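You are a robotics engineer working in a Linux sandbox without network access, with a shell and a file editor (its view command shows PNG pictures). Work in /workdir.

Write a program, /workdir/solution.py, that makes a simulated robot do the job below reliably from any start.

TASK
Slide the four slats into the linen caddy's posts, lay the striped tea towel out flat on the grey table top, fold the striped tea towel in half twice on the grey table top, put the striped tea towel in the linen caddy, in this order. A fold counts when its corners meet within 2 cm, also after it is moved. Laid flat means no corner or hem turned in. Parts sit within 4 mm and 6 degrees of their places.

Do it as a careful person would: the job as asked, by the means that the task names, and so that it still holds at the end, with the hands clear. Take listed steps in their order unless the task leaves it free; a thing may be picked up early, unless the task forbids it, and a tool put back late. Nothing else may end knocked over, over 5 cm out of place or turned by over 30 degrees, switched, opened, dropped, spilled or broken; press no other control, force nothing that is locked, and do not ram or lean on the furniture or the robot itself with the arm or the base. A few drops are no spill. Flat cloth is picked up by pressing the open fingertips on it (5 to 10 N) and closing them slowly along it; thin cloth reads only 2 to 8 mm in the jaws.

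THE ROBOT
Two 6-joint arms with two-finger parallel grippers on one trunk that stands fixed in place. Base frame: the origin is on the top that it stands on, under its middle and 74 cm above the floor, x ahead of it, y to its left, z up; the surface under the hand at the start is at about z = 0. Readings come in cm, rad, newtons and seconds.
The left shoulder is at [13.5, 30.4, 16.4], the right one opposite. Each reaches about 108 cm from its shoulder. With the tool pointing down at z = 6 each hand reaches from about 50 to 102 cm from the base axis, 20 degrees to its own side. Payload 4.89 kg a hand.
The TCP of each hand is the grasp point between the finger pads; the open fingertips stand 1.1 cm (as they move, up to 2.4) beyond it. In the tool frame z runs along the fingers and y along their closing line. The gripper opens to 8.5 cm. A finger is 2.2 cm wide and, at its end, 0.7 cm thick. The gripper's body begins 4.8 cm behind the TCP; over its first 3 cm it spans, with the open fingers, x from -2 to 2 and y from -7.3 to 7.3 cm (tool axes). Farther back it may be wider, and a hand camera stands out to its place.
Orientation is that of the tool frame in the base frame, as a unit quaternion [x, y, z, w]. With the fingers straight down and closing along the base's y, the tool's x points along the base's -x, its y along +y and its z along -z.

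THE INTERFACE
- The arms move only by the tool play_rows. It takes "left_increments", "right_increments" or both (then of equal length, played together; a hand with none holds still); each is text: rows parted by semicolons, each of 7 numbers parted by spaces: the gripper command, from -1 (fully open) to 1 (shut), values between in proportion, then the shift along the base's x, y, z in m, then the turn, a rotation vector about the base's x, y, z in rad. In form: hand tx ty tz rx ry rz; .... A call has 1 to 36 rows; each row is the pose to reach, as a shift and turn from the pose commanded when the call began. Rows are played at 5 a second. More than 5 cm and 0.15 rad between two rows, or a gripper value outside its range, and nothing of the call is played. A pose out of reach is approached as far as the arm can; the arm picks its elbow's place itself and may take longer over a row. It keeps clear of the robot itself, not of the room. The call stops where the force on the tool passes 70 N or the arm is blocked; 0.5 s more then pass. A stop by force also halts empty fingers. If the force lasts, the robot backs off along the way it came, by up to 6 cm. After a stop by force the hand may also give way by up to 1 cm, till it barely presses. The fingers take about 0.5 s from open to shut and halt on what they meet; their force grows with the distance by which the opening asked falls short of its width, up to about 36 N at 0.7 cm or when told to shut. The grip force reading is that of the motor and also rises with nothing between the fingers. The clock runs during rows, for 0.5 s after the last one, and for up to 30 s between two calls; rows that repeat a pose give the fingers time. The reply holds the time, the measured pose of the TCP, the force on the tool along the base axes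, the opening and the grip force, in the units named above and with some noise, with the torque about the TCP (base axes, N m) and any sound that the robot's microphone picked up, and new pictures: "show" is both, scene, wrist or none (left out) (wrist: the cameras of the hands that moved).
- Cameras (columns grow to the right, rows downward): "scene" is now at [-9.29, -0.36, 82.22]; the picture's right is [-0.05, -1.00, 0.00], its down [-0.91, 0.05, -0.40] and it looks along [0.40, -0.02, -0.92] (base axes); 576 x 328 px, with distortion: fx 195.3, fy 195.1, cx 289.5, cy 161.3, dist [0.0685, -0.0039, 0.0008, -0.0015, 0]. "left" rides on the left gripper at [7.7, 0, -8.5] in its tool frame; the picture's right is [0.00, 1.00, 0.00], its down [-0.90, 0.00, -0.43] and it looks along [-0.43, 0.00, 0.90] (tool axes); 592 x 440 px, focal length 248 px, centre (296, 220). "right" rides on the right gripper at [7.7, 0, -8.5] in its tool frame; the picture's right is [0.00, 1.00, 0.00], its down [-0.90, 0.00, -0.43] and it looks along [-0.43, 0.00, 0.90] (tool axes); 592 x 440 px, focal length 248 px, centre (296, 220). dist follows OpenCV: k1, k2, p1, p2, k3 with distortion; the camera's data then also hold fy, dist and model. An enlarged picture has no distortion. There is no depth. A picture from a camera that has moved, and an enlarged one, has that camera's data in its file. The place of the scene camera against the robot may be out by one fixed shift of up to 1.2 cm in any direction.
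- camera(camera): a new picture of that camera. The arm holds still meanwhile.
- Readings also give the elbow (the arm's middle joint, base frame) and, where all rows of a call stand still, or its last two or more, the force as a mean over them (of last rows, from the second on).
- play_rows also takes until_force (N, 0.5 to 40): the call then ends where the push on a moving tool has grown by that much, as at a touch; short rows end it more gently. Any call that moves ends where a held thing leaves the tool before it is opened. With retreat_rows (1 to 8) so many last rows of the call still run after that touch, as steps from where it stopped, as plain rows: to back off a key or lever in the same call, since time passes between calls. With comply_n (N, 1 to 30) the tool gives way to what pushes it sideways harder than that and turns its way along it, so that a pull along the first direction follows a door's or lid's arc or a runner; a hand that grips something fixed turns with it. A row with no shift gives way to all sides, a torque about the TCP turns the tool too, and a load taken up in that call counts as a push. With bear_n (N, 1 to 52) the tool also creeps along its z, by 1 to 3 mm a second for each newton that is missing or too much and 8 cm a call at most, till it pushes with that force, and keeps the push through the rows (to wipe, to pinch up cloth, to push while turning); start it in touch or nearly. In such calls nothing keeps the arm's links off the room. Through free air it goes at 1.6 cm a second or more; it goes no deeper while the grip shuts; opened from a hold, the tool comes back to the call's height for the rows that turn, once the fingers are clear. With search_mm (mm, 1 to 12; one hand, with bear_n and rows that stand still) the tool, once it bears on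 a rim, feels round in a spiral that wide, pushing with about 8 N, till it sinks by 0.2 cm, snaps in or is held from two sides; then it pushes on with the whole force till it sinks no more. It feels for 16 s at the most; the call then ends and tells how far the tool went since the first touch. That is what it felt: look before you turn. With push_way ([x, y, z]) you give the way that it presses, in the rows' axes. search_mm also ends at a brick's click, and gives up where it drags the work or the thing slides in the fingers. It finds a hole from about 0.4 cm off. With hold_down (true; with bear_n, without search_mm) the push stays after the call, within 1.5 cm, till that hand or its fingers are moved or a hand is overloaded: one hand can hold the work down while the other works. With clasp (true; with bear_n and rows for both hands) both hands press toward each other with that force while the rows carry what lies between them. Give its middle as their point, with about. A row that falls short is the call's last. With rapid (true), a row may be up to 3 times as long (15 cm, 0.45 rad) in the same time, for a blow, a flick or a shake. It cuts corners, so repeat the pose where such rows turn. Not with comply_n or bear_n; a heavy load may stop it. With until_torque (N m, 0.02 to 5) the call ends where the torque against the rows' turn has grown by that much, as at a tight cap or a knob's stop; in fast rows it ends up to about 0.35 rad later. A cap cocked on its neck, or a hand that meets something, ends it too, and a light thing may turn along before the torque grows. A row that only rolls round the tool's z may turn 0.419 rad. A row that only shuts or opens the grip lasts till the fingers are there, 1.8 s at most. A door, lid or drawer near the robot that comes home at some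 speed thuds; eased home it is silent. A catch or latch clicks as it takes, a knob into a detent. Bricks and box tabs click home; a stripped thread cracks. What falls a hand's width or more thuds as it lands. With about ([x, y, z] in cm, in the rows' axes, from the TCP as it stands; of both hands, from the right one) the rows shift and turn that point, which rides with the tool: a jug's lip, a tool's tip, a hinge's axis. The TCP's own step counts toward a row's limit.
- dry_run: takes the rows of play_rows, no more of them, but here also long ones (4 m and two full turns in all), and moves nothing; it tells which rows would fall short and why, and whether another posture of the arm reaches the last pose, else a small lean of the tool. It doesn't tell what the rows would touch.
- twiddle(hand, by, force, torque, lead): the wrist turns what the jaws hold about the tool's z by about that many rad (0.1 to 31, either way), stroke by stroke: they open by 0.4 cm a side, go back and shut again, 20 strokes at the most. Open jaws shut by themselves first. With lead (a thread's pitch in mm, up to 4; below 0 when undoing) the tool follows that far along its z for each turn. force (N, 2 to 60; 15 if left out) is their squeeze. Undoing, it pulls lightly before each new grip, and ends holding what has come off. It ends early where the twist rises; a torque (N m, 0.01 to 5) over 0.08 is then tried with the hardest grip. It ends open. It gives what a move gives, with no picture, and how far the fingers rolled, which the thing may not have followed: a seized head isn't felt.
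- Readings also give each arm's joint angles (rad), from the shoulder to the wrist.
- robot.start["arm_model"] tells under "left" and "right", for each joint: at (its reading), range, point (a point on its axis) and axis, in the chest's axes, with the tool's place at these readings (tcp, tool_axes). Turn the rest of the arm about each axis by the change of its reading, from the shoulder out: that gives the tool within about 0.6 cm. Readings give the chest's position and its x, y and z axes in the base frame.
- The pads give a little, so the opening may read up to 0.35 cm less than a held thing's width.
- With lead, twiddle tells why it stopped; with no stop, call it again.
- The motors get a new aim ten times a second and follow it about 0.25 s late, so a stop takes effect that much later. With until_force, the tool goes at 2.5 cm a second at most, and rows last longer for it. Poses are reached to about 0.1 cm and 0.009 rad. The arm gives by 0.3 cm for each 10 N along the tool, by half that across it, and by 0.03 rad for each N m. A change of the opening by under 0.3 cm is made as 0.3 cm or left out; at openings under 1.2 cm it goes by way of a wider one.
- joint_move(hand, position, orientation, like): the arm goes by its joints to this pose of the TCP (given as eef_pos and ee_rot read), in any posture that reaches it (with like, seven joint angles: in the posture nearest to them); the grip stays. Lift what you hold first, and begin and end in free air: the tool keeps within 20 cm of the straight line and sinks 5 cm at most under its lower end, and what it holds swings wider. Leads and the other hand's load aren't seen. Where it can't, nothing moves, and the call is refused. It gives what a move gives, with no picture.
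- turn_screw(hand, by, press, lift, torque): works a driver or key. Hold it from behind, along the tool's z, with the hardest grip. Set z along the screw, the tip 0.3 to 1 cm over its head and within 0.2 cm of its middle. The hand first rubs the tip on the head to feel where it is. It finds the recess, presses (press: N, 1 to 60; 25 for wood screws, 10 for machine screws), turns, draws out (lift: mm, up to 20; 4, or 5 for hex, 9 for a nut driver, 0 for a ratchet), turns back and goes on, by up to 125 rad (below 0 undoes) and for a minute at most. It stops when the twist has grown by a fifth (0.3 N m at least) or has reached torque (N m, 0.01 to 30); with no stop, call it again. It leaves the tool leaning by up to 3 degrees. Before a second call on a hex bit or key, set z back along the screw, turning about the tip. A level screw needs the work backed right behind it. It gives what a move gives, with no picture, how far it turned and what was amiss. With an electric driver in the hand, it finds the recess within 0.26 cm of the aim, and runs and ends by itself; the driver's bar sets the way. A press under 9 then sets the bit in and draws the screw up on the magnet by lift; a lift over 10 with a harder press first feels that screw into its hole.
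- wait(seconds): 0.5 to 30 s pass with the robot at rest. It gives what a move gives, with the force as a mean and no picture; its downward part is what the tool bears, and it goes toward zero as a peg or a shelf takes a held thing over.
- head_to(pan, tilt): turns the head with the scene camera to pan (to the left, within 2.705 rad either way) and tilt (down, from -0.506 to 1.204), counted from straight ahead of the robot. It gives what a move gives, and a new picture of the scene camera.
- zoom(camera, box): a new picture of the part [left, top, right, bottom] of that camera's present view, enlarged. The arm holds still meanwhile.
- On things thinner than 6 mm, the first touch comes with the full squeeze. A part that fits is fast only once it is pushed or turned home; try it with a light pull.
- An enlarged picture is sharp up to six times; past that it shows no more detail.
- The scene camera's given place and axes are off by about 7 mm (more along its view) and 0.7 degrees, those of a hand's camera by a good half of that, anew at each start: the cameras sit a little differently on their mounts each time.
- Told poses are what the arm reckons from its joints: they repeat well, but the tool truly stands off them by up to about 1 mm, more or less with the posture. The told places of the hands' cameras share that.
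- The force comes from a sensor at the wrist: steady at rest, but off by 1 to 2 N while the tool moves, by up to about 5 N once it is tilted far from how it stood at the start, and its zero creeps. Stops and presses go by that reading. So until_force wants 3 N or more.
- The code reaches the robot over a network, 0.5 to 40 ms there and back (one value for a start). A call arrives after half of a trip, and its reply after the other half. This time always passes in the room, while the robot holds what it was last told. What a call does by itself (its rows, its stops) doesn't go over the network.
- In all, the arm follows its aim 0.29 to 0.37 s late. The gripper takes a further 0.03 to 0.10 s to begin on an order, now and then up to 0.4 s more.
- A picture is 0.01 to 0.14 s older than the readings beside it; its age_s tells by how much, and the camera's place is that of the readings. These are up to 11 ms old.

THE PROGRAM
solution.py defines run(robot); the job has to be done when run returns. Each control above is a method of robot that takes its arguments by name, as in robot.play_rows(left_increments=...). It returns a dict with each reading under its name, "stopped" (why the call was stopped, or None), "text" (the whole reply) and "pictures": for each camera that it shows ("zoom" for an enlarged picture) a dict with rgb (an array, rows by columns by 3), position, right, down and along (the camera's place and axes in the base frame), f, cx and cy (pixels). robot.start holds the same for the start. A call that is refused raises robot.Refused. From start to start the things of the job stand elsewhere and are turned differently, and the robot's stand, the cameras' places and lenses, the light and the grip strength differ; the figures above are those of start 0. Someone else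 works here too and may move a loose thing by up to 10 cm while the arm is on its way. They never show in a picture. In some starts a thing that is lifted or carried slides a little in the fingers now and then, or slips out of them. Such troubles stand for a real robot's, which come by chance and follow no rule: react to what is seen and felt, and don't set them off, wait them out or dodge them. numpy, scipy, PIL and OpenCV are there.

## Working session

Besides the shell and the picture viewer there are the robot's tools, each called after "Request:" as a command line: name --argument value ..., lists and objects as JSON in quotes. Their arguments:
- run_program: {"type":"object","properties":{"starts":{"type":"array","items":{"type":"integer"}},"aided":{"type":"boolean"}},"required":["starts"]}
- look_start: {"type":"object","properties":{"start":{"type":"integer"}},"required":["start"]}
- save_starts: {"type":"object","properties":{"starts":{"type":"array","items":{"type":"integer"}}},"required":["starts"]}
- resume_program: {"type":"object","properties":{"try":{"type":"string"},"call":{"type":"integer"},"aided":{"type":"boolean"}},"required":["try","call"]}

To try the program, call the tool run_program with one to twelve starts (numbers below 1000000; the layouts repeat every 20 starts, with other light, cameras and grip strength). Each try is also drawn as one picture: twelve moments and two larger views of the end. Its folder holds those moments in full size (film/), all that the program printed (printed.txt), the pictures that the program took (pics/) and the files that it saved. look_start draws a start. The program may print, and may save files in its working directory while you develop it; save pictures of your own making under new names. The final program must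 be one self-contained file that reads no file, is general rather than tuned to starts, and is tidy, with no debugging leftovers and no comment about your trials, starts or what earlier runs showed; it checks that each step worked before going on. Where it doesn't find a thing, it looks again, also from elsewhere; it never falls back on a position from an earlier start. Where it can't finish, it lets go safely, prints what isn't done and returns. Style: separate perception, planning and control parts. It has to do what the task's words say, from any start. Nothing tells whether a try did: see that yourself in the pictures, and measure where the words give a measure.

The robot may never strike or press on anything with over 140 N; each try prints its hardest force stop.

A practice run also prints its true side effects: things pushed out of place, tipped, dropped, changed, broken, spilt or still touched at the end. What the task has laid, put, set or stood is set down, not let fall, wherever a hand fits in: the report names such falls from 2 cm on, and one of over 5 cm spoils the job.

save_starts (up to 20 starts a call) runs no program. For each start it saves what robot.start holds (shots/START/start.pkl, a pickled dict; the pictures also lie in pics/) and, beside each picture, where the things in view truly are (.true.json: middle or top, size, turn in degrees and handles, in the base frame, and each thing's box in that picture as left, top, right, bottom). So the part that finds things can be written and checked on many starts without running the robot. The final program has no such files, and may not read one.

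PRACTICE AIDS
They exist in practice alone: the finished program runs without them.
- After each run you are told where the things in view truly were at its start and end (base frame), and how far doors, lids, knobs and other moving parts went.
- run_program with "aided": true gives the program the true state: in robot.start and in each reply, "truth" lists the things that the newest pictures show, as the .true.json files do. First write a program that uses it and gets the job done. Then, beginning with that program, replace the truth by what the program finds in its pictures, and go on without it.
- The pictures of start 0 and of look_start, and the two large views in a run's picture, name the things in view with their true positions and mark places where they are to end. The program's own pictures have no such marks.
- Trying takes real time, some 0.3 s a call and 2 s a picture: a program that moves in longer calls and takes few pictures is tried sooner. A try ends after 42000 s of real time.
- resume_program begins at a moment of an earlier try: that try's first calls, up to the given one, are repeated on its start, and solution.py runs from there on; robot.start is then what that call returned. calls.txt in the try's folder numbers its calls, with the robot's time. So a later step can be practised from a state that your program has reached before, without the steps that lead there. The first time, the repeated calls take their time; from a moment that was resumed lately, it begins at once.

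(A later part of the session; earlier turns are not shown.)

```bash
cd /workdir && cat src/00_head.py src/40_cloth.py src/50_poses.py src/60_control.py src/90_run.py
```

```text
"""Build the linen caddy, then spread, fold and stow the tea towel.

Lengths are in cm and angles in rad, in the robot's base frame, unless a name says otherwise.
The file has five parts: geometry, perception, planning, control and the job itself.
"""
import itertools
from collections import Counter
from contextlib import suppress
from dataclasses import astuple, dataclass, replace

import cv2
import numpy as np
from scipy import ndimage
from scipy.optimize import least_squares
from scipy.spatial.transform import Rotation

LEFT, RIGHT = "left", "right"
HANDS = (LEFT, RIGHT)
OTHER = {LEFT: RIGHT, RIGHT: LEFT}
UP = np.array([0.0, 0.0, 1.0])

# The arms.
SIDE = {LEFT: 1.0, RIGHT: -1.0}
ARM_BASE = {LEFT: np.array([6.0, 42.0]), RIGHT: np.array([6.0, -42.0])}
ARM_LENGTH = 80.0
WRIST_OFFSET = 13.5
WRIST_RANGE = 2.9
LEAST_REACH = 28.0

# The gripper and its camera, in the tool frame.
FINGERS_DOWN = Rotation.from_quat([0.0, 1.0, 0.0, 0.0])
FULL_OPENING = 8.5
TOOL_LENGTH = 21.0
FINGERTIP = 2.45
FINGER_HALF_WIDTH = 1.1
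CAMERA_PLACE = np.array([7.7, 0.0, -8.5])
CAMERA_AXES = np.array([[0.0, 1.0, 0.0], [-0.9028, 0.0, -0.43], [-0.43, 0.0, 0.9028]])
CLEAR_SIGHT = np.array([-0.15, 0.0, 0.9887])

# The caddy (x along its long side) and its slats.
CADDY_HALF = np.array([14.75, 11.75])
CADDY_FLOOR = 0.8
POST_TOP = 6.4
POST_PLACE = np.array([13.97, 10.97])
POST_HALF = 0.78
SLOT_HALF = 0.37
SLOT_DEPTH = 1.0
LONG_SLAT, SHORT_SLAT = 25.9, 19.9
SLAT_HEIGHT = 5.0
SLAT_THICKNESS = 0.6
SLAT_TOP = CADDY_FLOOR + SLAT_HEIGHT
EDGE_RADIUS = 0.03

# The towel; its stripes run along the long hems.
TOWEL_LONG, TOWEL_SHORT = 46.0, 30.8


# ======================================================================================
# Perception: the table and the towel
# ======================================================================================

TOWEL_MAP = Grid((16.0, -84.0), (82.0, 45.0), 0.15)
OUTLINE_STEP = 0.25
CLOTH_TOP = 0.25
NEAR_LEFT, FAR_LEFT, FAR_RIGHT, NEAR_RIGHT = range(4)
FAR, NEAR = 1, 3
QUARTERS = np.array([[-1, 1], [1, 1], [1, -1], [-1, -1]])


@dataclass(frozen=True)
class Room:
    """The free part of the table: its far edge, its right edge and the caddy on its left."""
    far: float
    right: float
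    caddy: Body

    @property
    def left(self):
        return float(self.caddy.corners()[:, 1].min())


def find_room(view, caddy):
    """The table's grey ends ahead of the camera and to its right; the floor beyond is warmer, or washed out."""
    rgb, seen = view.from_above(TOWEL_MAP, 0.0)
    tone = tones_against_table(rgb, seen)
    grey = seen & (tone[..., WARMTH] < 0.11) & (tone[..., LIGHTNESS] > -1.0) & (rgb[..., 0] < 243)
    row, column = TOWEL_MAP.cells(view.camera.place).astype(int)
    band = int(18.0 / TOWEL_MAP.cell)
    rows = np.flatnonzero(ndimage.median_filter(grey[:, column - band:column + band].mean(axis=1), 15) > 0.5)
    columns = np.flatnonzero(ndimage.median_filter(grey[max(row - band, 0):row + band].mean(axis=0), 15) > 0.5)
    return Room(*TOWEL_MAP.places([rows[-1] + 0.5, columns[0] - 0.5]), caddy) if len(rows) and len(columns) else None


def disc(radius):
    size = 2 * int(round(radius / TOWEL_MAP.cell)) + 1
    return cv2.getStructuringElement(cv2.MORPH_ELLIPSE, (size, size))


def grown(mask, radius):
    change = cv2.dilate if radius > 0 else cv2.erode
    return change(mask.astype(np.uint8), disc(abs(radius))).astype(bool)


def parts_touching(mask, seeds):
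    labels = ndimage.label(mask)[0]
    return mask & np.isin(labels, labels[seeds])


def hidden_by(points, view, z):
    """The cells at this height that lie behind the hull of these points."""
    eye = view.camera.place
    shadow = eye + (points - eye) * (eye[2] - z) / (eye[2] - points[:, 2:])
    cells = cv2.convexHull(np.round(TOWEL_MAP.cells(shadow)[:, ::-1]).astype(np.int32))
    return cv2.fillConvexPoly(np.zeros(TOWEL_MAP.shape, np.uint8), cells, 1).astype(bool)


def towel_cells(rgb, clear):
    """The cells of the towel and of its stripes. Shadows and sheen are soft, the towel's edge is sharp."""
    tone = tones_against_table(rgb, clear)
    stripes = clear & (tone[..., WARMTH] > 0.45) & (tone[..., LIGHTNESS] > -0.9)
    if stripes.sum() * TOWEL_MAP.cell ** 2 < 1.0:
        return None
    red = np.log(cv2.GaussianBlur(rgb[..., 0], (0, 0), 0.8) + 12.0)
    white = np.percentile(red[grown(stripes, 1.0) & clear], 80)
    grey = np.median(np.r_[red[clear & (red < white - 0.25)], white - 0.25])
    slope = np.hypot(*np.gradient(red)) / TOWEL_MAP.cell
    sheen = (tone[..., WARMTH] < 0.02) & (red < white - 0.035)
    plain = grown(clear & (slope < 0.2) & (sheen | (red < (grey + white) / 2)), -0.45) & ~grown(stripes, 2.0)
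    warm = clear & (tone[..., WARMTH] > 0.13) & grown(stripes, 3.2) & ~grown(stripes, 0.45) | stripes
    markers = np.zeros(TOWEL_MAP.shape, np.int32)
    markers[parts_touching(plain, grown(~clear, 1.0))] = 1
    markers[warm | (clear & ~sheen & (red > white - 0.15 * (white - grey)))] = 2
    levels = np.where(clear, np.clip(120 * (red - white) + 230, 30, 255), 0).astype(np.uint8)
    basin = clear & (cv2.watershed(np.dstack([levels] * 3), markers) != 1)
    nearest = ndimage.distance_transform_edt(grown(basin | ~clear, 0.45), return_distances=False, return_indices=True)
    beside = red[tuple(nearest)]
    cells = grown(grown(basin & (red > beside + np.clip((white - beside) / 2, 0.03, 0.15)) | warm, 0.3), -0.3)
    return ndimage.binary_fill_holes(cells), stripes


@dataclass(frozen=True)
class Corner:
    """A point of the outline, with the ways from it along the hem and along the short edge.

    The score tells how well the stripes and the angle there suit a true corner of the towel, the
    freedom how much bare table lies beside its two edges.
    """
    place: np.ndarray
    hem: np.ndarray
    edge: np.ndarray
    score: float
    freedom: float

    @property
    def is_true(self):
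        return self.score > 0.7

    @property
    def inward(self):
        return unit(self.hem + self.edge)

    @property
    def across(self):
        """The way into the towel that is square to the hem."""
        return np.sign(left_of(self.hem) @ self.edge) * left_of(self.hem)


class Towel:
    """The towel as it lies: its cells on the map, its outline and the corners of that."""

    def __init__(self, cells, stripes):
        self.cells, self.stripes = cells, stripes
        self.area = cells.sum() * TOWEL_MAP.cell ** 2
        contour = max(cv2.findContours(cells.astype(np.uint8), cv2.RETR_EXTERNAL, cv2.CHAIN_APPROX_NONE)[0], key=len)
        points = ndimage.gaussian_filter1d(TOWEL_MAP.places(contour[:, 0, ::-1]), 1.0, axis=0, mode="wrap")
        run = np.r_[0.0, np.cumsum(np.linalg.norm(np.diff(points, axis=0), axis=1))]
        self.outline = np.column_stack([np.interp(np.arange(0, run[-1], OUTLINE_STEP), run, part) for part in points.T])
        angle = wrap(np.radians(cv2.minAreaRect(self.outline.astype(np.float32))[2]), np.pi / 2)
        self.axes = np.array([direction(angle), left_of(direction(angle))])
        self.corners = [self.corner_at(index) for index in self.bends()]

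    @staticmethod
    def among(cells, stripes):
        """The patch of these cells that has most of the stripes, if it is large enough."""
        labels, count = ndimage.label(cells)
        patch = cells & (labels == np.argmax(ndimage.sum_labels(cells & grown(stripes, 4.0), labels, range(count + 1))))
        return Towel(patch, stripes) if patch.sum() * TOWEL_MAP.cell ** 2 > 20.0 else None

    @staticmethod
    def on_table(view, room):
        """The towel on the free part of the table, if it is there."""
        rgb, seen = view.from_above(TOWEL_MAP, CLOTH_TOP)
        x, y, _ = np.moveaxis(TOWEL_MAP.points(0.0), -1, 0)
        free = (x < room.far) & (y > room.right) & ~hidden_by(room.caddy.corners(), view, CLOTH_TOP)
        found = towel_cells(rgb, ndimage.binary_erosion(seen & free & (y < room.caddy.pose.place[1]), disc(0.45)))
        return found and Towel.among(*found)

    @staticmethod
    def in_caddy(view, caddy):
        """What shows of the towel against the caddy's wooden floor, if anything does."""
        rgb, seen = view.from_above(TOWEL_MAP, CADDY_FLOOR + CLOTH_TOP)
        warmth = tones_against_table(rgb, seen)[..., WARMTH]
        inside = caddy.pose.outward(block((0.0, 0.0), POST_PLACE - 0.7, 0.0) + CADDY_FLOOR * UP)
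        white = grown(hidden_by(inside, view, CADDY_FLOOR + CLOTH_TOP) & (warmth < 0.3), -0.3)
        cells = ndimage.binary_fill_holes(grown(grown(white, 3.0), -2.7))
        return Towel.among(cells, cells & (warmth > 0.45))

    def bends(self):
        """Where the outline turns sharply outward."""
        span = int(2.0 / OUTLINE_STEP)
        before = unit(self.outline - np.roll(self.outline, span, axis=0))
        after = unit(np.roll(self.outline, -span, axis=0) - self.outline)
        turn = np.arctan2(before[:, 0] * after[:, 1] - before[:, 1] * after[:, 0], (before * after).sum(axis=1))
        turn *= np.sign(turn.sum())
        return np.flatnonzero((turn > 0.55) & (turn == ndimage.maximum_filter1d(turn, 2 * span + 1, mode="wrap")))

    def corner_at(self, index):
        place = self.outline[index]
        steps = np.arange(int(0.5 / OUTLINE_STEP), int(3.5 / OUTLINE_STEP))
        arms = [self.outline.take(index + side * steps, axis=0, mode="wrap") for side in (-1, 1)]
        ways = [unit(arm[len(arm) // 2:].mean(axis=0) - arm[:len(arm) // 2].mean(axis=0)) for arm in arms]
        crookedness = sum(np.std(arm @ left_of(way)) for arm, way in zip(arms, ways))
        shape = np.clip(1.1 - (ways[0] @ ways[1]) ** 2 - crookedness, 0.0, 1.1)
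        beside = [place + run * way - other for way, other in (ways, ways[::-1]) for run in np.arange(0.0, 8.0, 0.25)]
        freedom = 1.0 - TOWEL_MAP.sample(self.cells, beside).mean()
        return max((Corner(place, hem, edge, shape * self.stripe_match(place, hem, edge), freedom)
                    for hem, edge in (ways, ways[::-1])), key=lambda corner: corner.score)

    def stripe_match(self, place, hem, edge):
        """The share of lines across the hem on which a white band is followed by the wide stripe."""
        depths = np.arange(0.4, 4.6, 0.15)
        lines = place + np.arange(0.7, 4.0, 0.5)[:, None, None] * hem + depths[:, None] * edge
        orange = TOWEL_MAP.sample(self.stripes, lines) > 0.5
        first = depths[orange.argmax(axis=1)]
        return float(np.mean((1.3 < first) & (first < 3.2) & (orange.sum(axis=1) >= 5)))

    def hem_shows(self, start, end):
        """Whether a stripe lies open beside most of this line."""
        across = np.arange(-4.5, 4.5, 0.3)[:, None] * left_of(unit(end - start))
        lines = np.linspace(start, end, 24)[3:-3, None] + across
        return (TOWEL_MAP.sample(self.stripes, lines) > 0.5).any(axis=1).mean() > 0.8

    def oblong(self):
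        """The outline's outermost points: near left, far left, far right and near right."""
        return np.array([self.outline[np.argmax(self.outline @ way)] + 0.15 * way for way in unit(QUARTERS @ self.axes)])

    def squared(self, index):
        """The oblong's corner as it would lie if its tip weren't turned up."""
        across, along = QUARTERS[index][:, None] * self.axes
        near = self.outline[np.linalg.norm(self.outline - self.oblong()[index], axis=1) < 3.0]
        return Corner((near @ across).max() * across + (near @ along).max() * along, -along, -across, 1.0, 1.0)

    def hem(self, side):
        """The corners of the far or the near hem, one for each hand."""
        return dict(zip(HANDS, map(self.squared, (FAR_LEFT, FAR_RIGHT) if side == FAR else (NEAR_LEFT, NEAR_RIGHT))))

    def size(self):
        """The lengths of the oblong's left, far, right and near side."""
        corners = self.oblong()
        return np.linalg.norm(np.roll(corners, -1, axis=0) - corners, axis=1)

    def unevenness(self):
        """How far the outline strays from the oblong's sides."""
        corners = self.oblong().astype(np.float32)
        return max(abs(cv2.pointPolygonTest(corners, tuple(point), True)) for point in self.outline)

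    def misfit(self, short, long):
        """How far the oblong's sides are from these lengths."""
        return float(np.abs(self.size() - [short, long] * 2).max())

    def turned_in(self):
        """The oblong's corners at which no true corner shows."""
        return [index for index, place in enumerate(self.oblong())
                if not any(corner.is_true and distance(corner.place, place) < 1.0 for corner in self.corners)]

    def lies_open(self):
        return self.area > 0.85 * TOWEL_LONG * TOWEL_SHORT and self.misfit(TOWEL_SHORT, TOWEL_LONG) < 8.0

    def lies_flat(self):
        return (not self.turned_in() and self.misfit(TOWEL_SHORT, TOWEL_LONG) < 1.3
                and self.area > 0.96 * TOWEL_LONG * TOWEL_SHORT and self.unevenness() < 1.9)

    def lies_folded(self, times, slack):
        sides = TOWEL_SHORT / 2, TOWEL_LONG / times
        return max(min(self.misfit(*sides), self.misfit(*sides[::-1])), self.unevenness()) < slack


def stripes_run_through(view, corners):
    """Whether all three stripes show along a folded towel, so that no flap lies on it; its first side is a long one."""
    sides = np.linspace(corners[0], corners[1], 30), np.linspace(corners[3], corners[2], 30)
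    lines = np.linspace(*sides, 200, axis=1)[3:-3, 6:-6]
    warmth = ndimage.gaussian_filter1d(tones(view.colours(view.pixels(lines)))[..., WARMTH], 1.0, axis=1)
    orange = warmth > np.percentile(warmth, [30, 95]) @ [0.55, 0.45]
    return np.mean((orange[:, 1:] & ~orange[:, :-1]).sum(axis=1) >= 3) > 0.9


def rim_height(views, corner):
    """How far the hem's rim stands above the wide stripe near this corner, from their parallax in two views."""
    depths = np.arange(-3.0, 6.0, 0.04)
    lines = (at_height(corner.place) + np.arange(0.8, 3.0, 0.2)[:, None, None] * at_height(corner.hem)
             + depths[:, None] * at_height(corner.edge))
    widths = []
    for view in views:
        rgb = ndimage.gaussian_filter1d(view.colours(view.pixels(lines)), 1.5, axis=1)
        warmth = tones(rgb)[..., WARMTH]
        stripe = depths[np.argmax(warmth > np.percentile(warmth, [15, 90]) @ [0.55, 0.45], axis=1)]
        rise = np.gradient(np.log(rgb[..., 0] + 12.0), axis=1) * (depths < stripe[:, None] - 0.4)
        widths.append(stripe - depths[np.argmax(rise, axis=1)])
    parallax = np.median(widths[0] - widths[1])
    first, second = (view.camera.place for view in views)
    return first[2] * parallax / (distance(first, second) + abs(parallax))


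# ======================================================================================
# Planning: poses and paths of the hands
# ======================================================================================

def hand_pose(place, yaw, pitch=0.0):
    """Fingers down, the camera looking toward yaw; a positive pitch makes it look more steeply."""
    return Pose(np.array(place, float), spin(yaw) * Rotation.from_rotvec([0.0, pitch, 0.0]) * FINGERS_DOWN)


def viewpoint(target, yaw, pitch, stand_off):
    """The pose from which a hand's camera sees the target beside the fingers."""
    turn = hand_pose(target, yaw, pitch).turn
    return Pose(target - turn.apply(stand_off * CLEAR_SIGHT + CAMERA_PLACE), turn)


def tip_reach(width):
    """How far the fingertips stand beyond the TCP at this opening."""
    return FINGERTIP - 0.0243 * max(width - 1.07, 0.0) ** 2


def finger_skin(width):
    """Points on the fingers, in the tool frame; they get thicker toward the gripper's body."""
    heights = np.linspace(0.0, 7.0, 15)
    thickness = np.interp(heights, [2.0, 3.7, 5.0], [0.8, 1.5, 3.1])
    return np.array([[x * FINGER_HALF_WIDTH, side * (width / 2 + part * thick), tip_reach(width) - height]
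                     for height, thick in zip(heights, thickness)
                     for x, side, part in itertools.product((-1, 0, 1), (-1, 1), np.linspace(0, 1, 6))])


def arm_heading(hand, place):
    offset = np.asarray(place)[:2] - ARM_BASE[hand]
    return heading(offset) + SIDE[hand] * np.arcsin(min(WRIST_OFFSET / np.linalg.norm(offset), 1.0))


def wrist_angle(hand, place, yaw):
    return wrap(yaw - arm_heading(hand, place))


def easier_yaw(hand, place, yaw):
    """Of the two yaws with the same closing line, the one that twists the wrist less."""
    return yaw if abs(wrist_angle(hand, place, yaw)) <= np.pi / 2 else wrap(yaw + np.pi)


def reach_to_spare(hand, place):
    """How much farther out a hand could go at this height, with its fingers down."""
    stretched = np.sqrt(max(ARM_LENGTH ** 2 - (place[2] + 7.0) ** 2, 0.0)) + 10.0
    return np.hypot(stretched, WRIST_OFFSET) - distance(place[:2], ARM_BASE[hand])


def within_reach(hand, place):
    return distance(place[:2], ARM_BASE[hand]) > LEAST_REACH and reach_to_spare(hand, place) > 1.5


def yaw_and_lean(hand, pose):
    """A hand's turn as a yaw inside the wrist's range and a lean."""
    turn = pose.turn * FINGERS_DOWN.inv()
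    yaw = 2 * np.arctan2(*turn.as_quat()[2:])
    yaw = arm_heading(hand, pose.place) + wrist_angle(hand, pose.place, yaw)
    return np.r_[yaw, (spin(-yaw) * turn).as_rotvec()]


def eased(rows):
    """Fractions of a way that speed up and slow down, and never step farther than 1 / rows."""
    ramp = np.array([0.2, 0.5, 0.8] if rows > 3 else [0.5] if rows > 1 else [])
    steps = np.r_[ramp, np.ones(max(int(np.ceil(rows - 2 * ramp.sum())), 1)), ramp[::-1]]
    return np.cumsum(steps) / steps.sum()


def straight_paths(starts, goals, step):
    """Paths on which the hands arrive together, going at most so many cm in a row."""
    turns = {hand: (yaw_and_lean(hand, starts[hand]), yaw_and_lean(hand, goals[hand])) for hand in goals}
    rows = max(max(distance(starts[hand].place, goals[hand].place), 32 * distance(*turns[hand])) for hand in goals)
    paths = {hand: [] for hand in goals}
    for part, (hand, (first, last)) in itertools.product(eased(rows / step), turns.items()):
        yaw, *lean = first + part * (last - first)
        place = starts[hand].place + part * (goals[hand].place - starts[hand].place)
        paths[hand].append(Pose(place, spin(yaw) * Rotation.from_rotvec(lean) * FINGERS_DOWN))
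    return paths


def paths_through(starts, stages, step):
    paths = {hand: [] for hand in stages[0]}
    for before, stage in zip([starts, *stages], stages):
        for hand, path in straight_paths(before, stage, step).items():
            paths[hand] += path
    return paths


def raised(pose, height):
    return pose.shifted(max(height - pose.place[2], 0.0) * UP)


# ======================================================================================
# Control
# ======================================================================================

MOST_ROWS = 36
CLEAR_HEIGHT = 13.0


class Setback(Exception):
    """A step has not worked; the message says what is amiss."""


def keep_trying(step, recover, tries, failure):
    """Repeat a step until it returns something, and recover from each setback on the way."""
    for _ in range(tries):
        try:
            outcome = step()
            if outcome:
                return outcome
        except Setback as setback:
            print(f"Setback: {setback}")
            for _ in range(2):
                with suppress(Setback):
                    recover()
                    break
    raise Setback(failure)


class Arms:
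    """Moves the two hands and keeps track of what they were last told."""

    def __init__(self, robot):
        self.robot = robot
        self.reading = robot.start
        self.aims = {hand: self.pose(hand) for hand in HANDS}
        self.widths = {hand: min(self.opening(hand), FULL_OPENING) for hand in HANDS}

    def pose(self, hand):
        return Pose(np.array(self.reading[f"{hand}_eef_pos"]), Rotation.from_quat(self.reading[f"{hand}_ee_rot"]))

    def force(self, hand):
        return np.array(self.reading[f"{hand}_wrist_force"])

    def torque(self, hand):
        return np.array(self.reading[f"{hand}_wrist_torque"])

    def opening(self, hand):
        return float(self.reading[f"{hand}_opening"])

    def row(self, hand, pose, width):
        aim = self.aims[hand]
        numbers = [1 - 2 * width / FULL_OPENING, *(pose.place - aim.place) / 100,
                   *(pose.turn * aim.turn.inv()).as_rotvec()]
        return " ".join(f"{number:.5f}" for number in numbers)

    def follow(self, paths, widths=None, **options):
        """Play paths of equal length, with an opening for each row; returns why they stopped, if so."""
        count = len(next(iter(paths.values())))
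        widths = {hand: [self.widths[hand]] * count for hand in paths} | (widths or {})
        for first in range(0, count, MOST_ROWS):
            rows = range(first, min(first + MOST_ROWS, count))
            texts = {f"{hand}_increments": "; ".join(self.row(hand, path[k], widths[hand][k]) for k in rows)
                     for hand, path in paths.items()}
            try:
                self.reading = self.robot.play_rows(**texts, **options)
            except self.robot.Refused as refusal:
                raise Setback(f"a move was refused: {refusal}") from refusal
            stopped = self.reading["stopped"] or ("out of reach" in self.reading["text"] and "a pose is out of reach")
            for hand, path in paths.items():
                self.aims[hand] = self.pose(hand) if stopped else path[rows[-1]]
                self.widths[hand] = widths[hand][rows[-1]]
            if stopped:
                return stopped
        return None

    def complete(self, paths, width):
        widths = None if width is None else {hand: [width] * len(path) for hand, path in paths.items()}
        stopped = self.follow(paths, widths)
        if stopped:
            raise Setback(stopped)

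    def move(self, *stages, step=4.5, width=None):
        """Go straight to each set of poses in turn."""
        self.complete(paths_through(self.aims, stages, step), width)

    def lead(self, *stances, step=2.5, width=None):
        """Take up each of these stances in turn."""
        self.complete(stance_paths([stances[0].of(self.aims), *stances], step), width)

    def travel(self, goals, height=CLEAR_HEIGHT, **options):
        """Go to these poses by a way that keeps above this height."""
        over = {hand: raised(goal, height) for hand, goal in goals.items()}
        stages = [over, goals] if any(goal.place[2] < height - 0.5 for goal in goals.values()) else [goals]
        if any(self.aims[hand].place[2] < height - 0.5 for hand in goals):
            stages.insert(0, {hand: raised(self.aims[hand], height) for hand in goals})
        self.move(*stages, **options)

    def trim(self, hand, goal):
        """Take out what is left between a hand and its goal."""
        for _ in range(3):
            pose = self.pose(hand)
            if distance(pose.place[:2], goal.place[:2]) < 0.03 and (pose.turn * goal.turn.inv()).magnitude() < 0.003:
                break
            self.aims[hand] = pose
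            self.move({hand: goal})

    def shift(self, hands, shift, step=4.5):
        self.move({hand: self.aims[hand].shifted(shift) for hand in hands}, step=step)

    def grip(self, hands, width):
        self.follow({hand: [self.aims[hand]] for hand in hands}, {hand: [width] for hand in hands})

    def rest(self, seconds=0.5):
        self.reading = self.robot.wait(seconds=seconds)

    def push(self, hand, shift, force, step=0.3):
        """Go slowly until the push has grown by this force; tells whether it did."""
        start = self.aims[hand]
        parts = np.linspace(0, 1, int(np.ceil(np.linalg.norm(shift) / step)) + 1)[1:]
        stopped = self.follow({hand: [start.shifted(part * np.asarray(shift)) for part in parts]}, until_force=force)
        if stopped:
            self.aims[hand] = start.shifted(unit(shift) * ((self.pose(hand).place - start.place) @ unit(shift)))
        return bool(stopped)


class Cameras:
    """Takes enlarged pictures, corrected for how each hand camera truly sits on its mount."""

    def __init__(self, robot, arms):
        self.robot = robot
        self.arms = arms
        self.whole = {name: View.of(picture) for name, picture in robot.start["pictures"].items()}
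        self.corrections = {name: np.zeros(6) for name in self.whole}

    def look(self, name, points):
        """A picture of the part of the camera's view that holds these points."""
        whole = self.whole[name]
        if name in HANDS:
            mount = Pose(CAMERA_PLACE, Rotation.from_matrix(CAMERA_AXES.T))
            whole = replace(whole, camera=self.arms.pose(name) * mount)
        pixels = whole.pixels(points)
        low = np.clip(pixels.min(axis=0) - 8, 0, whole.size - 100)
        high = np.clip(pixels.max(axis=0) + 8, low + 60, whole.size)
        reply = self.robot.zoom(camera=name, box=[int(edge) for edge in (*low, *high)])
        return View.of(reply["pictures"]["zoom"]).remounted(self.corrections[name])


# ======================================================================================
# The job: from start to end
# ======================================================================================

def run(robot):
    arms = Arms(robot)
    cameras = Cameras(robot, arms)
    watch = CaddyWatch(arms, cameras)
    to_do = ["sliding in the slats", "laying out, folding and stowing the towel"]
    try:
        keep_trying(watch.get_bearings, watch.stand_back, 3, "the caddy can't be located")
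        SlatFitter(arms, cameras, watch).fit_all()
        to_do.pop(0)
        flaws = TowelFolder(arms, cameras, watch).put_away()
        print(f"Not done properly: {'; '.join(flaws)}." if flaws else "Done: the folded towel lies in the finished caddy.")
    except Setback as setback:
        print(f"Not done: {'; '.join(to_do)} ({setback}).")
    with suppress(Setback):
        watch.stand_back()
```

```bash
cd /workdir && cat src/70_survey.py src/72_slats.py src/52_slat_plans.py; cat dev/y12.py; cat dev/ed.py; cat build.sh
```

```text
# ======================================================================================
# The job: keeping track of the caddy
# ======================================================================================

OUT_OF_SIGHT = {LEFT: hand_pose([58.0, 30.0, 36.0], 0.0), RIGHT: hand_pose([58.0, -12.0, 36.0], 0.0)}
OUT_OF_THE_WAY = {LEFT: hand_pose([48.0, 54.0, 30.0], 0.0), RIGHT: hand_pose([48.0, -42.0, 30.0], 0.0)}
FAR_ASIDE = OUT_OF_THE_WAY | {RIGHT: hand_pose([48.0, -66.0, 30.0], 0.0)}
WORK_AREA = block((45.0, -3.0), (30.0, 62.0), POST_TOP)


class CaddyWatch:
    """Knows where the caddy is, which of its sides are filled, and where the loose slats are."""

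    def __init__(self, arms, cameras):
        self.arms, self.cameras = arms, cameras
        self.caddy = None
        self.filled = set()
        self.loose = []

    def get_bearings(self):
        """Find the caddy and calibrate both hand cameras on it."""
        self.arms.grip(HANDS, SLAT_OPENING)
        self.search()
        for hand in HANDS:
            self.calibrate(hand)
        return self.caddy

    def stand_back(self):
        self.arms.travel(OUT_OF_THE_WAY)

    def seated(self, caddy=None):
        return [slots(caddy or self.caddy)[side] for side in sorted(self.filled)]

    def overview(self):
        self.arms.travel(OUT_OF_SIGHT)
        return self.cameras.look("scene", WORK_AREA)

    def view_from(self, hand, pose, points):
        self.arms.travel(OUT_OF_THE_WAY | {hand: pose})
        self.arms.rest()
        return self.cameras.look(hand, points)

    def search(self):
        """Find the caddy roughly: from the head, or failing that from a hand."""
        caddy = spot_caddy(self.overview())
        for y in (10.0, 35.0, -15.0):
            caddy = caddy or spot_caddy(self.view_from(LEFT, viewpoint([45.0, y, 0.0], 0.0, 0.1, 46.0), WORK_AREA))
        if caddy is None:
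            raise Setback("the caddy is not to be seen")
        self.caddy = self.turned_like_before(caddy)

    def turned_like_before(self, caddy):
        before = self.caddy.pose.yaw if self.caddy else 0.0
        return caddy.at(Pose(caddy.pose.place, spin(before + wrap(caddy.pose.yaw - before, np.pi))))

    def surroundings(self):
        return self.caddy.pose.outward(block((0.0, 0.0), CADDY_HALF + 2.5, POST_TOP))

    def sighting(self, view, freedom, least=0.75):
        """The caddy fitted to a picture, from where it was or else from where it is spotted."""
        for spot in (lambda _: self.caddy, spot_caddy):
            guess = spot(view)
            if guess is not None:
                guess = self.turned_like_before(guess)
                fit = fit_body([view], guess, freedom, [*self.seated(guess), *self.loose])
                if fit.agreement > least:
                    return fit
        return None

    def viewpoints(self, hand):
        """Poses round the caddy from which this hand sees it; those farther aside come first."""
        for aside, yaw, side in itertools.product((15.0, 6.0), (0.0, -np.pi / 2, -np.pi / 4), (1, -1)):
            yaw *= SIDE[hand]
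            pose = viewpoint(self.caddy.pose.place + at_height(side * aside * left_of(direction(yaw)), 3.0), yaw, 0.1, 36.0)
            if within_reach(hand, pose.place) and distance(pose.place, OUT_OF_THE_WAY[OTHER[hand]].place) > 20.0:
                yield pose

    def calibrate(self, hand):
        """Look at the caddy from several sides to learn how this hand's camera is mounted."""
        correction = self.cameras.corrections[hand] = np.zeros(6)
        views = [self.view_from(hand, pose, self.surroundings()) for pose in itertools.islice(self.viewpoints(hand), 4)]
        for least in (0.5, 0.75):
            fits = [self.sighting(view.remounted(correction), NEARLY_ON_TABLE, least) for view in views]
            sightings = [replace(fit.matches[0], view=view) for view, fit in zip(views, fits) if fit]
            correction, caddy, error = calibrate(sightings, self.caddy)
        if len(sightings) < 3 or error > 0.6:
            raise Setback(f"the {hand} camera's views of the caddy don't agree")
        self.cameras.corrections[hand], self.caddy = correction, caddy

    def measure(self, hand=LEFT, aside=0.0):
        """Look at the caddy from above and take its place from that."""
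        for _ in range(2):
            pose = viewpoint(self.caddy.pose.place + [0.0, aside, 3.0], 0.0, 0.1, 38.0)
            view = self.view_from(hand, pose, self.surroundings())
            fit = self.sighting(view, ON_TABLE)
            if fit:
                self.caddy = fit.body
                return view
            self.search()
        raise Setback("the caddy can't be made out clearly")

    def check_slats(self):
        """Measure the caddy and forget every slat that isn't where it should be."""
        view = self.measure(aside=5.0)
        for side in sorted(self.filled):
            slot = slots(self.caddy)[side]
            others = [self.caddy, *self.loose, *(slots(self.caddy)[other] for other in self.filled - {side})]
            fit = fit_body([view], slot, ON_TABLE / 20, others, 5)
            if fit.agreement < 0.5 or not fit.body.pose.near(slot.pose, SLAT_THICKNESS + 0.2, 0.1):
                self.filled.remove(side)
        if self.loose:
            view = self.cameras.look(LEFT, np.concatenate([slat.corners() for slat in self.loose]))
            fits = [fit_body([view], slat, ON_TABLE / 10, self.beside(slat), 5) for slat in self.loose]
            self.loose = [slat for slat, fit in zip(self.loose, fits) if fit.agreement > 0.5]

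    def beside(self, slat):
        return [self.caddy, *self.seated(), *(other for other in self.loose if other is not slat)]

    def missing(self):
        """The lengths of the slats that aren't accounted for."""
        return set(Counter(map(slat_length, slots(self.caddy))) - Counter(map(slat_length, self.seated() + self.loose)))

    def inspect(self, place, yaw):
        """Look for slats round a place, from above it and from both sides of this direction."""
        middle, yaw = at_height(place, 2.0), easier_yaw(LEFT, place, yaw)
        poses = [viewpoint(middle + at_height(aside * left_of(direction(yaw))), yaw, 0.1, 40.0)
                 for aside in np.linspace(-18.0, 18.0, 13)]
        poses = [pose for pose in poses if within_reach(LEFT, pose.place)]
        if len(poses) < 5:
            return
        above = min(poses[2:-2], key=lambda pose: distance(pose.place, middle))
        views = [self.view_from(LEFT, pose, block(place, (18.0, 18.0), POST_TOP))
                 for pose in (poses[0], above, poses[-1])]
        while self.missing():
            found = find_slats(views, middle, self.caddy, self.seated() + self.loose, self.missing())
            known = len(self.filled) + len(self.loose)
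            for slat in found:
                sides = {side for side, slot in enumerate(slots(self.caddy)) if sits_in(slat, slot)}
                self.filled |= sides
                self.loose += [] if sides or slat_length(slat) not in self.missing() else [slat]
            if len(self.filled) + len(self.loose) == known:
                break

    def take_stock(self, last_seen=None):
        """Account for all four slats, looking first where one was last seen and then everywhere."""
        self.check_slats()
        if self.missing() and last_seen is not None:
            self.inspect(last_seen.place, last_seen.yaw)
        if self.missing():
            known = [*self.seated(), *self.loose]
            patches = spot_green(self.overview())
            patches.sort(key=lambda patch: any(slat.gap([at_height(patch[0], 3.0)]) < 3.0 for slat in known))
            for place, yaw in patches:
                if self.missing():
                    self.inspect(place, yaw)


# ======================================================================================
# The job: the slats
# ======================================================================================

class SlatFitter:
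    """Slides the slats into the posts with the left hand."""

    def __init__(self, arms, cameras, watch):
        self.arms, self.cameras, self.watch = arms, cameras, watch
        self.last_seen = None

    def fit_all(self):
        keep_trying(self.fit_next, self.let_go, 24, "a slat won't go into its posts")

    def fit_next(self):
        """Work on one slat, unless all four are seen to be in place; tells whether they are."""
        self.watch.take_stock(self.last_seen)
        if len(self.watch.filled) == 4:
            return True
        self.advance(*self.next_slat())
        return False

    def next_slat(self):
        """The loose slat that is nearest to the caddy, the way to take it and the side for it."""
        watch = self.watch
        choices = [(slat, side) for slat in watch.loose for side, slot in enumerate(slots(watch.caddy))
                   if side not in watch.filled and slat_length(slot) == slat_length(slat)]
        if not choices:
            raise Setback("a slat is not to be found")
        slat, side = min(choices, key=lambda choice: distance(choice[0].pose.place, watch.caddy.pose.place))
        return slat, slat_grasp(slat, watch.beside(slat)), side

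    def advance(self, slat, grasp, side):
        """Bring a slat one step nearer: free it, lay it flat, stand it up or slide it in."""
        grasp = self.approach(slat, grasp)
        held = grasp.pose.inward(self.last_seen.place)
        if grasp.room < 0.0 and not grasp.by_faces:
            self.draw_clear(slat, grasp)
            return
        self.pick(slat, grasp)
        if grasp.by_faces:
            self.slide_in(slat, held, side)
        elif grasp.lean > 1.25 and self.arms.opening(LEFT) > SLAT_HEIGHT - 0.4:
            self.stand_up(held)
        else:
            self.set_on_floor(LEFT, held)

    def approach(self, slat, grasp):
        """Stop over the slat and make sure that it is still there."""
        others = self.watch.beside(slat)
        self.watch.loose = [other for other in self.watch.loose if other is not slat]
        self.last_seen = slat.pose
        self.arms.travel({LEFT: grasp.pose.shifted(12.0 * UP)}, width=grasp.width)
        fit = fit_body([self.cameras.look(LEFT, slat.corners())], slat, ON_TABLE / 10, others, 6)
        if fit.agreement < 0.35:
            raise Setback("the slat has been moved")
        if grasp.lean > 0.1:
            return grasp
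        self.last_seen = fit.body.pose
        return slat_grasp(fit.body, others)

    def pick(self, slat, grasp):
        arms = self.arms
        arms.move({LEFT: grasp.pose.nudged([0.0, 0.0, -4.5, 0.0, 0.0, 0.0])})
        unladen = arms.force(LEFT)[2]
        if arms.push(LEFT, grasp.pose.place - arms.aims[LEFT].place, 5.0, step=0.5):
            if distance(arms.pose(LEFT).place, grasp.pose.place) > (1.5 if grasp.by_faces else 0.4):
                raise Setback("the fingers don't get round the slat")
            arms.shift([LEFT], 0.25 * UP)
        arms.grip([LEFT], 0.0)
        if arms.opening(LEFT) > grasp.span + 0.6:
            self.release(LEFT)
            raise Setback("the fingers have closed on more than the slat")
        self.check_hold(LEFT)
        start = arms.aims[LEFT]
        self.carry(LEFT, start.shifted(1.5 * UP))
        if arms.force(LEFT)[2] < unladen - 4.0:
            arms.move({LEFT: start}, step=0.5)
            self.release(LEFT)
            raise Setback("the slat doesn't come up alone")
        self.carry(LEFT, start.shifted((CARRY_HEIGHT - slat.corners()[:, 2].min()) * UP))

    def holds(self, hand):
        return self.arms.widths[hand] == 0.0 and self.arms.opening(hand) > SLAT_THICKNESS / 2

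    def check_hold(self, hand):
        if not self.holds(hand):
            raise Setback("the slat is not in the fingers")

    def carry(self, hand, *poses):
        try:
            self.arms.move(*({hand: pose} for pose in poses), step=3.0)
        finally:
            self.last_seen = self.arms.pose(hand)
        self.check_hold(hand)

    def slide_in(self, slat, held, side):
        arms, watch = self.arms, self.watch
        home = holding_pose(LEFT, held, slots(watch.caddy)[side].pose, arms.aims[LEFT].yaw + np.pi)
        inward = unit(at_height(watch.caddy.pose.place - slots(watch.caddy)[side].pose.place))
        self.carry(LEFT, home.shifted(3.0 * inward + (CARRY_HEIGHT - CADDY_FLOOR) * UP))
        in_hand = slat.at(arms.pose(LEFT) * Pose(held, FINGERS_DOWN))
        view = self.cameras.look(LEFT, watch.surroundings())
        fit = fit_body([view], watch.caddy, ON_TABLE / 10, [in_hand, *watch.seated()], 5)
        if fit.agreement < 0.3 or distance(fit.body.pose.place, watch.caddy.pose.place) > 0.25:
            watch.measure()
            home = holding_pose(LEFT, held, slots(watch.caddy)[side].pose, home.yaw + np.pi)
        self.carry(LEFT, home.shifted((CARRY_HEIGHT - CADDY_FLOOR) * UP))
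        self.find_grooves(home)
        arms.push(LEFT, (home.place[2] - 0.6 - arms.aims[LEFT].place[2]) * UP, 10.0, step=0.4)
        arrived = self.holds(LEFT) and abs(arms.pose(LEFT).place[2] - home.place[2]) < 0.3
        self.release(LEFT)
        if arrived or self.press_home(slots(watch.caddy)[side]):
            watch.filled.add(side)

    def press_home(self, slot):
        """Press on a slat with the closed fingertips; tells whether its top is then at the right height."""
        arms = self.arms
        top = Pose(at_height(slot.pose.place, SLAT_TOP + FINGERTIP), arms.aims[LEFT].turn)
        arms.move({LEFT: top.shifted(6.0 * UP)}, width=0.0)
        arms.push(LEFT, -6.8 * UP, 8.0)
        miss = arms.pose(LEFT).place[2] - top.place[2]
        arms.move({LEFT: raised(top, CLEAR_HEIGHT)})
        return abs(miss) < 0.3

    def find_grooves(self, home):
        """Lower the slat gently, a little to one side or the other until it enters both posts."""
        arms = self.arms
        rim = home.shifted((POST_TOP - CADDY_FLOOR) * UP)
        arms.push(LEFT, (rim.place[2] + 0.35 - arms.aims[LEFT].place[2]) * UP, 4.0)
        for along, across, turn in GROOVE_SEARCH:
            self.check_hold(LEFT)
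            height = max(arms.aims[LEFT].place[2] + 0.15, rim.place[2] + 0.4)
            goal = raised(rim.nudged([along, across, 0.0, 0.0, 0.0, turn]), height)
            arms.move({LEFT: goal})
            arms.trim(LEFT, goal)
            if not arms.push(LEFT, (rim.place[2] - 1.2 - height) * UP, 3.5, step=0.2):
                return
            arms.shift([LEFT], 0.2 * UP)
        raise Setback("the slat doesn't enter the grooves")

    def release(self, hand):
        self.arms.grip([hand], min(self.arms.opening(hand) + SLAT_OPENING - SLAT_THICKNESS, FULL_OPENING))
        self.arms.move({hand: raised(self.arms.aims[hand], CLEAR_HEIGHT)}, step=3.0)

    def set_on_floor(self, hand, held):
        """Set a slat down slantwise in the middle of the caddy, where there is room all round it."""
        spot = self.watch.caddy.pose * Pose((CARRY_HEIGHT + SLAT_HEIGHT / 2) * UP, spin(0.55))
        self.carry(hand, holding_pose(hand, held, spot, self.arms.aims[hand].yaw + np.pi))
        self.arms.push(hand, -(CARRY_HEIGHT + SLAT_HEIGHT / 2) * UP, 4.0, step=0.4)
        self.release(hand)

    def stand_up(self, held):
        """Pass a slat that is held flat to the right hand, which stands it on its edge."""
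        arms = self.arms
        place = at_height(self.watch.caddy.pose.place, CARRY_HEIGHT + SLAT_HEIGHT / 2)
        giver, taker = handover_poses(place, held)
        self.carry(LEFT, giver)
        taken, taker = taker.inward(place), arms.pose(LEFT) * giver.inverse() * taker
        arms.move({RIGHT: taker.nudged([0.0, 0.0, -7.0, 0.0, 0.0, 0.0])}, width=SLAT_OPENING + 1.0)
        arms.push(RIGHT, taker.place - arms.aims[RIGHT].place, 5.0, step=0.5)
        arms.grip([RIGHT], 0.0)
        self.check_hold(RIGHT)
        arms.grip([LEFT], SLAT_HEIGHT + 1.5)
        arms.move({LEFT: arms.aims[LEFT].nudged([0.0, 0.0, -8.0, 0.0, 0.0, 0.0])}, {LEFT: OUT_OF_THE_WAY[LEFT]})
        self.set_on_floor(RIGHT, taken)

    def draw_clear(self, slat, grasp):
        """Slide a lying slat away from its neighbours with the fingertips."""
        arms, others = self.arms, self.watch.beside(slat)
        ways = [side * at_height(left_of(direction(slat.pose.yaw))) for side in (-1, 1)]
        way = max(ways, key=lambda each: min(thing.gap([at_height(slat.pose.place + 4 * each, 4.0)]) for thing in others))
        arms.move({LEFT: Pose(slat.pose.place + (FINGERTIP + 3.0) * UP, grasp.pose.turn)}, width=0.5)
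        arms.push(LEFT, -4.0 * UP, 4.0)
        arms.shift([LEFT], -0.1 * UP)
        arms.push(LEFT, 3.0 * way, 8.0)
        self.release(LEFT)

    def let_go(self):
        """After a setback: empty hands draw back, and a slat that is still held is set down."""
        arms = self.arms
        holder = next((hand for hand in HANDS if self.holds(hand)), None)
        for hand in set(HANDS) - {holder}:
            if arms.aims[hand].place[2] < 2 * CLEAR_HEIGHT:
                arms.grip([hand], max(arms.widths[hand], SLAT_OPENING))
                arms.move({hand: arms.aims[hand].nudged([0.0, 0.0, -8.0, 0.0, 0.0, 0.0])})
            if holder:
                arms.travel({hand: OUT_OF_THE_WAY[hand]})
        if holder:
            try:
                self.set_on_floor(holder, np.array([0.0, 0.0, SLAT_HEIGHT / 2 - SLAT_BITE]))
            except Setback:
                self.release(holder)


# ======================================================================================
# Planning: the slats
# ======================================================================================

SLAT_OPENING = 2.2
SLAT_BITE = 1.1
CARRY_HEIGHT = POST_TOP + 1.8

# Shifts along and across a slat, and turns, with which it is offered to the grooves.
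GROOVE_SEARCH = [(0, 0, 0), (0, 0.08, 0), (0, -0.08, 0), (0, 0, 0.006), (0, 0, -0.006),
                 (0.3, 0, 0), (-0.3, 0, 0), (0, 0.16, 0), (0, -0.16, 0)]


def slots(caddy):
    """The four slats as they are to sit."""
    x, y = POST_PLACE
    sides = [(LONG_SLAT, 0, -y, 0), (LONG_SLAT, 0, y, 0), (SHORT_SLAT, x, 0, np.pi / 2), (SHORT_SLAT, -x, 0, np.pi / 2)]
    return [slat_body(length, caddy.pose * Pose(np.array([*xy, SLAT_TOP - SLAT_HEIGHT / 2]), spin(yaw)))
            for length, *xy, yaw in sides]


def sits_in(slat, slot):
    """Whether a slat stands in this place, and not beside it or part way up."""
    along, across, up = slot.pose.inward(slat.pose.outward(slat.blocks[0] * [1, 0, 0])).T
    return (slat_length(slat) == slat_length(slot) and abs(slat.pose.turn.apply(UP)[2]) > 0.97
            and abs(along.mean()) < 0.7 and np.abs(across).max() < 0.45 and up.max() < 0.35)


@dataclass(frozen=True)
class SlatGrasp:
    """A way to take a slat: lean is how far it is from standing, span the width between the jaws."""
    pose: Pose
    width: float
    span: float
    lean: float
    room: float

    @property
    def by_faces(self):
        return self.span == SLAT_THICKNESS


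def slat_grasp(slat, obstacles):
    """Take a standing slat by its faces and a fallen one by its edges, where the fingers have room."""
    along, _, upward = slat.pose.turn.as_matrix().T
    upward = upward if upward[2] > 0 else -upward
    along = along * np.sign(along[:2] @ direction(easier_yaw(LEFT, slat.pose.place, heading(along))))
    over = unit(UP - along[2] * along)
    lean = float(np.arccos(min(upward @ over, 1.0)))
    if lean < 0.45:
        over, span, width, rise = upward, SLAT_THICKNESS, SLAT_OPENING, SLAT_HEIGHT / 2 - SLAT_BITE
    else:
        span = SLAT_HEIGHT * np.sin(lean) + SLAT_THICKNESS * np.cos(lean)
        lower_corner = (SLAT_THICKNESS * np.sin(lean) - SLAT_HEIGHT * np.cos(lean)) / 2
        width, rise = span + 1.1, lower_corner - 0.45 + tip_reach(span)
    turn = Rotation.from_matrix(np.column_stack([-along, np.cross(over, along), -over]))
    grasps = []
    for offset in (0, 2, -2, 4, -4, 6, -6, 8, -8):
        pose = Pose(slat.pose.place + offset * along + rise * over, turn)
        room = min(thing.gap(pose.outward(finger_skin(width))) for thing in obstacles)
        grasps.append(SlatGrasp(pose, width, span, lean, min(room, 0.2)))
    return max(grasps, key=lambda grasp: grasp.room)


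def holding_pose(hand, held, goal, near):
    """The hand's pose, with the fingers down, that puts the middle of a held slat at the goal."""
    yaw = near + wrap(goal.yaw - near, np.pi)
    if abs(wrist_angle(hand, goal.place, yaw)) > WRIST_RANGE - 0.3:
        yaw += np.pi
    pose = hand_pose(goal.place, yaw)
    return pose.shifted(-pose.turn.apply(held))


def handover_poses(place, held):
    """The hands lean apart, so that the right one meets the edge of the slat that the left holds flat."""
    slat = Pose(place, Rotation.from_rotvec([np.pi / 4, 0.0, 0.0]))
    turn = slat.turn.inv() * FINGERS_DOWN
    aside = held[0] - 6.0 * (1 if held[0] > 0 else -1)
    taker = slat * hand_pose([aside, 0.0, SLAT_HEIGHT / 2 - SLAT_BITE + 0.5], 0.0)
    return Pose(place - turn.apply(held), turn), taker
T0 = time.time()
class TooSlow(Exception): pass
def minutes(): return (time.time() - T0) / 60
_rim = rim_height
def rim_height(views, corner):
    c = true_corners(SPY[0]); z = c[np.argmin(np.linalg.norm(c[:, :2] - corner.place, axis=1)), 2]; h = _rim(views, corner)
    log('RIMH', z, round(h, 2))
    return h
trace(None, 'stripes_run_through'); trace(Towel, 'lies_folded')
def staged(name, tag):
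    f = getattr(TowelFolder, name)
    def traced(self, *a):
        if name == 'spread': log('TEST', dict(pat=seed() % 3 > 0))
        t = f(self, *a)
        if name == 'stow' and t: describe(t, 'caddy')
        stage(tag); return t
    setattr(TowelFolder, name, traced)
for a in (('spread', 'flat'), ('fold_lengthwise', 'fold1'), ('fold_across', 'fold2'), ('stow', 'stowed')): staged(*a)
_pat = ClothHands.pat
def pat(self, *a):
    if seed() % 3 > 0:
        self.arms.rest(); log('TEST prepat [0 0 0]'); SPY[1].look(RIGHT, SPY[1].arms.pose(RIGHT).outward(block((-1, 0), (8, 7), 0.1) + [0, 0, 3])); _pat(self, *a)
ClothHands.pat = pat
_print = print
def print(*a): log('SETBACK', *a); _print(*a)
def go(robot):
    arms, cams, watch, f = begin(robot)
    keep_trying(watch.get_bearings, watch.stand_back, 3, "the caddy can't be located")
    for h in HANDS: log('CORR', h, *cams.corrections[h])
    fitter = SlatFitter(arms, cams, watch); fitter.fit_all(); log('CADDY', *watch.caddy.pose.place, watch.caddy.pose.yaw); stage('slats')
    fetch = f.fetch
    def timed(*a):
        if minutes() > 55: raise TooSlow()
        return fetch(*a)
    f.fetch = timed
    try: _print('flaws', f.put_away())
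    except TooSlow: _print('cut off')
    watch.stand_back()
def sub(p,a,b,n=1):
    p='/workdir/'+p; s=open(p).read(); assert a in s,(p,a); open(p,'w').write(s.replace(a,b) if n==0 else s.replace(a,b,n))
def between(p,a,b,new):
    p='/workdir/'+p; s=open(p).read(); i=s.index(a); j=s.index(b,i) if b else len(s); open(p,'w').write(s[:i]+new+s[j:])
def append(p,t): open('/workdir/'+p,'a').write(t)
#!/bin/bash
# usage: build.sh [experiment]   (no argument: the final program)
cd /workdir
if [ -z "$1" ]; then cat src/*.py > solution.py; else cat src/*.py dev/harness.py dev/common.py dev/$1.py > solution.py; fi
python3 -m py_compile solution.py && wc -l solution.py
mkdir -p /tmp/099_start1 && cd /tmp/099_start1 && python3 -c "import runpy; runpy.run_path('/workdir/solution.py')['run']; print('loads')"
```

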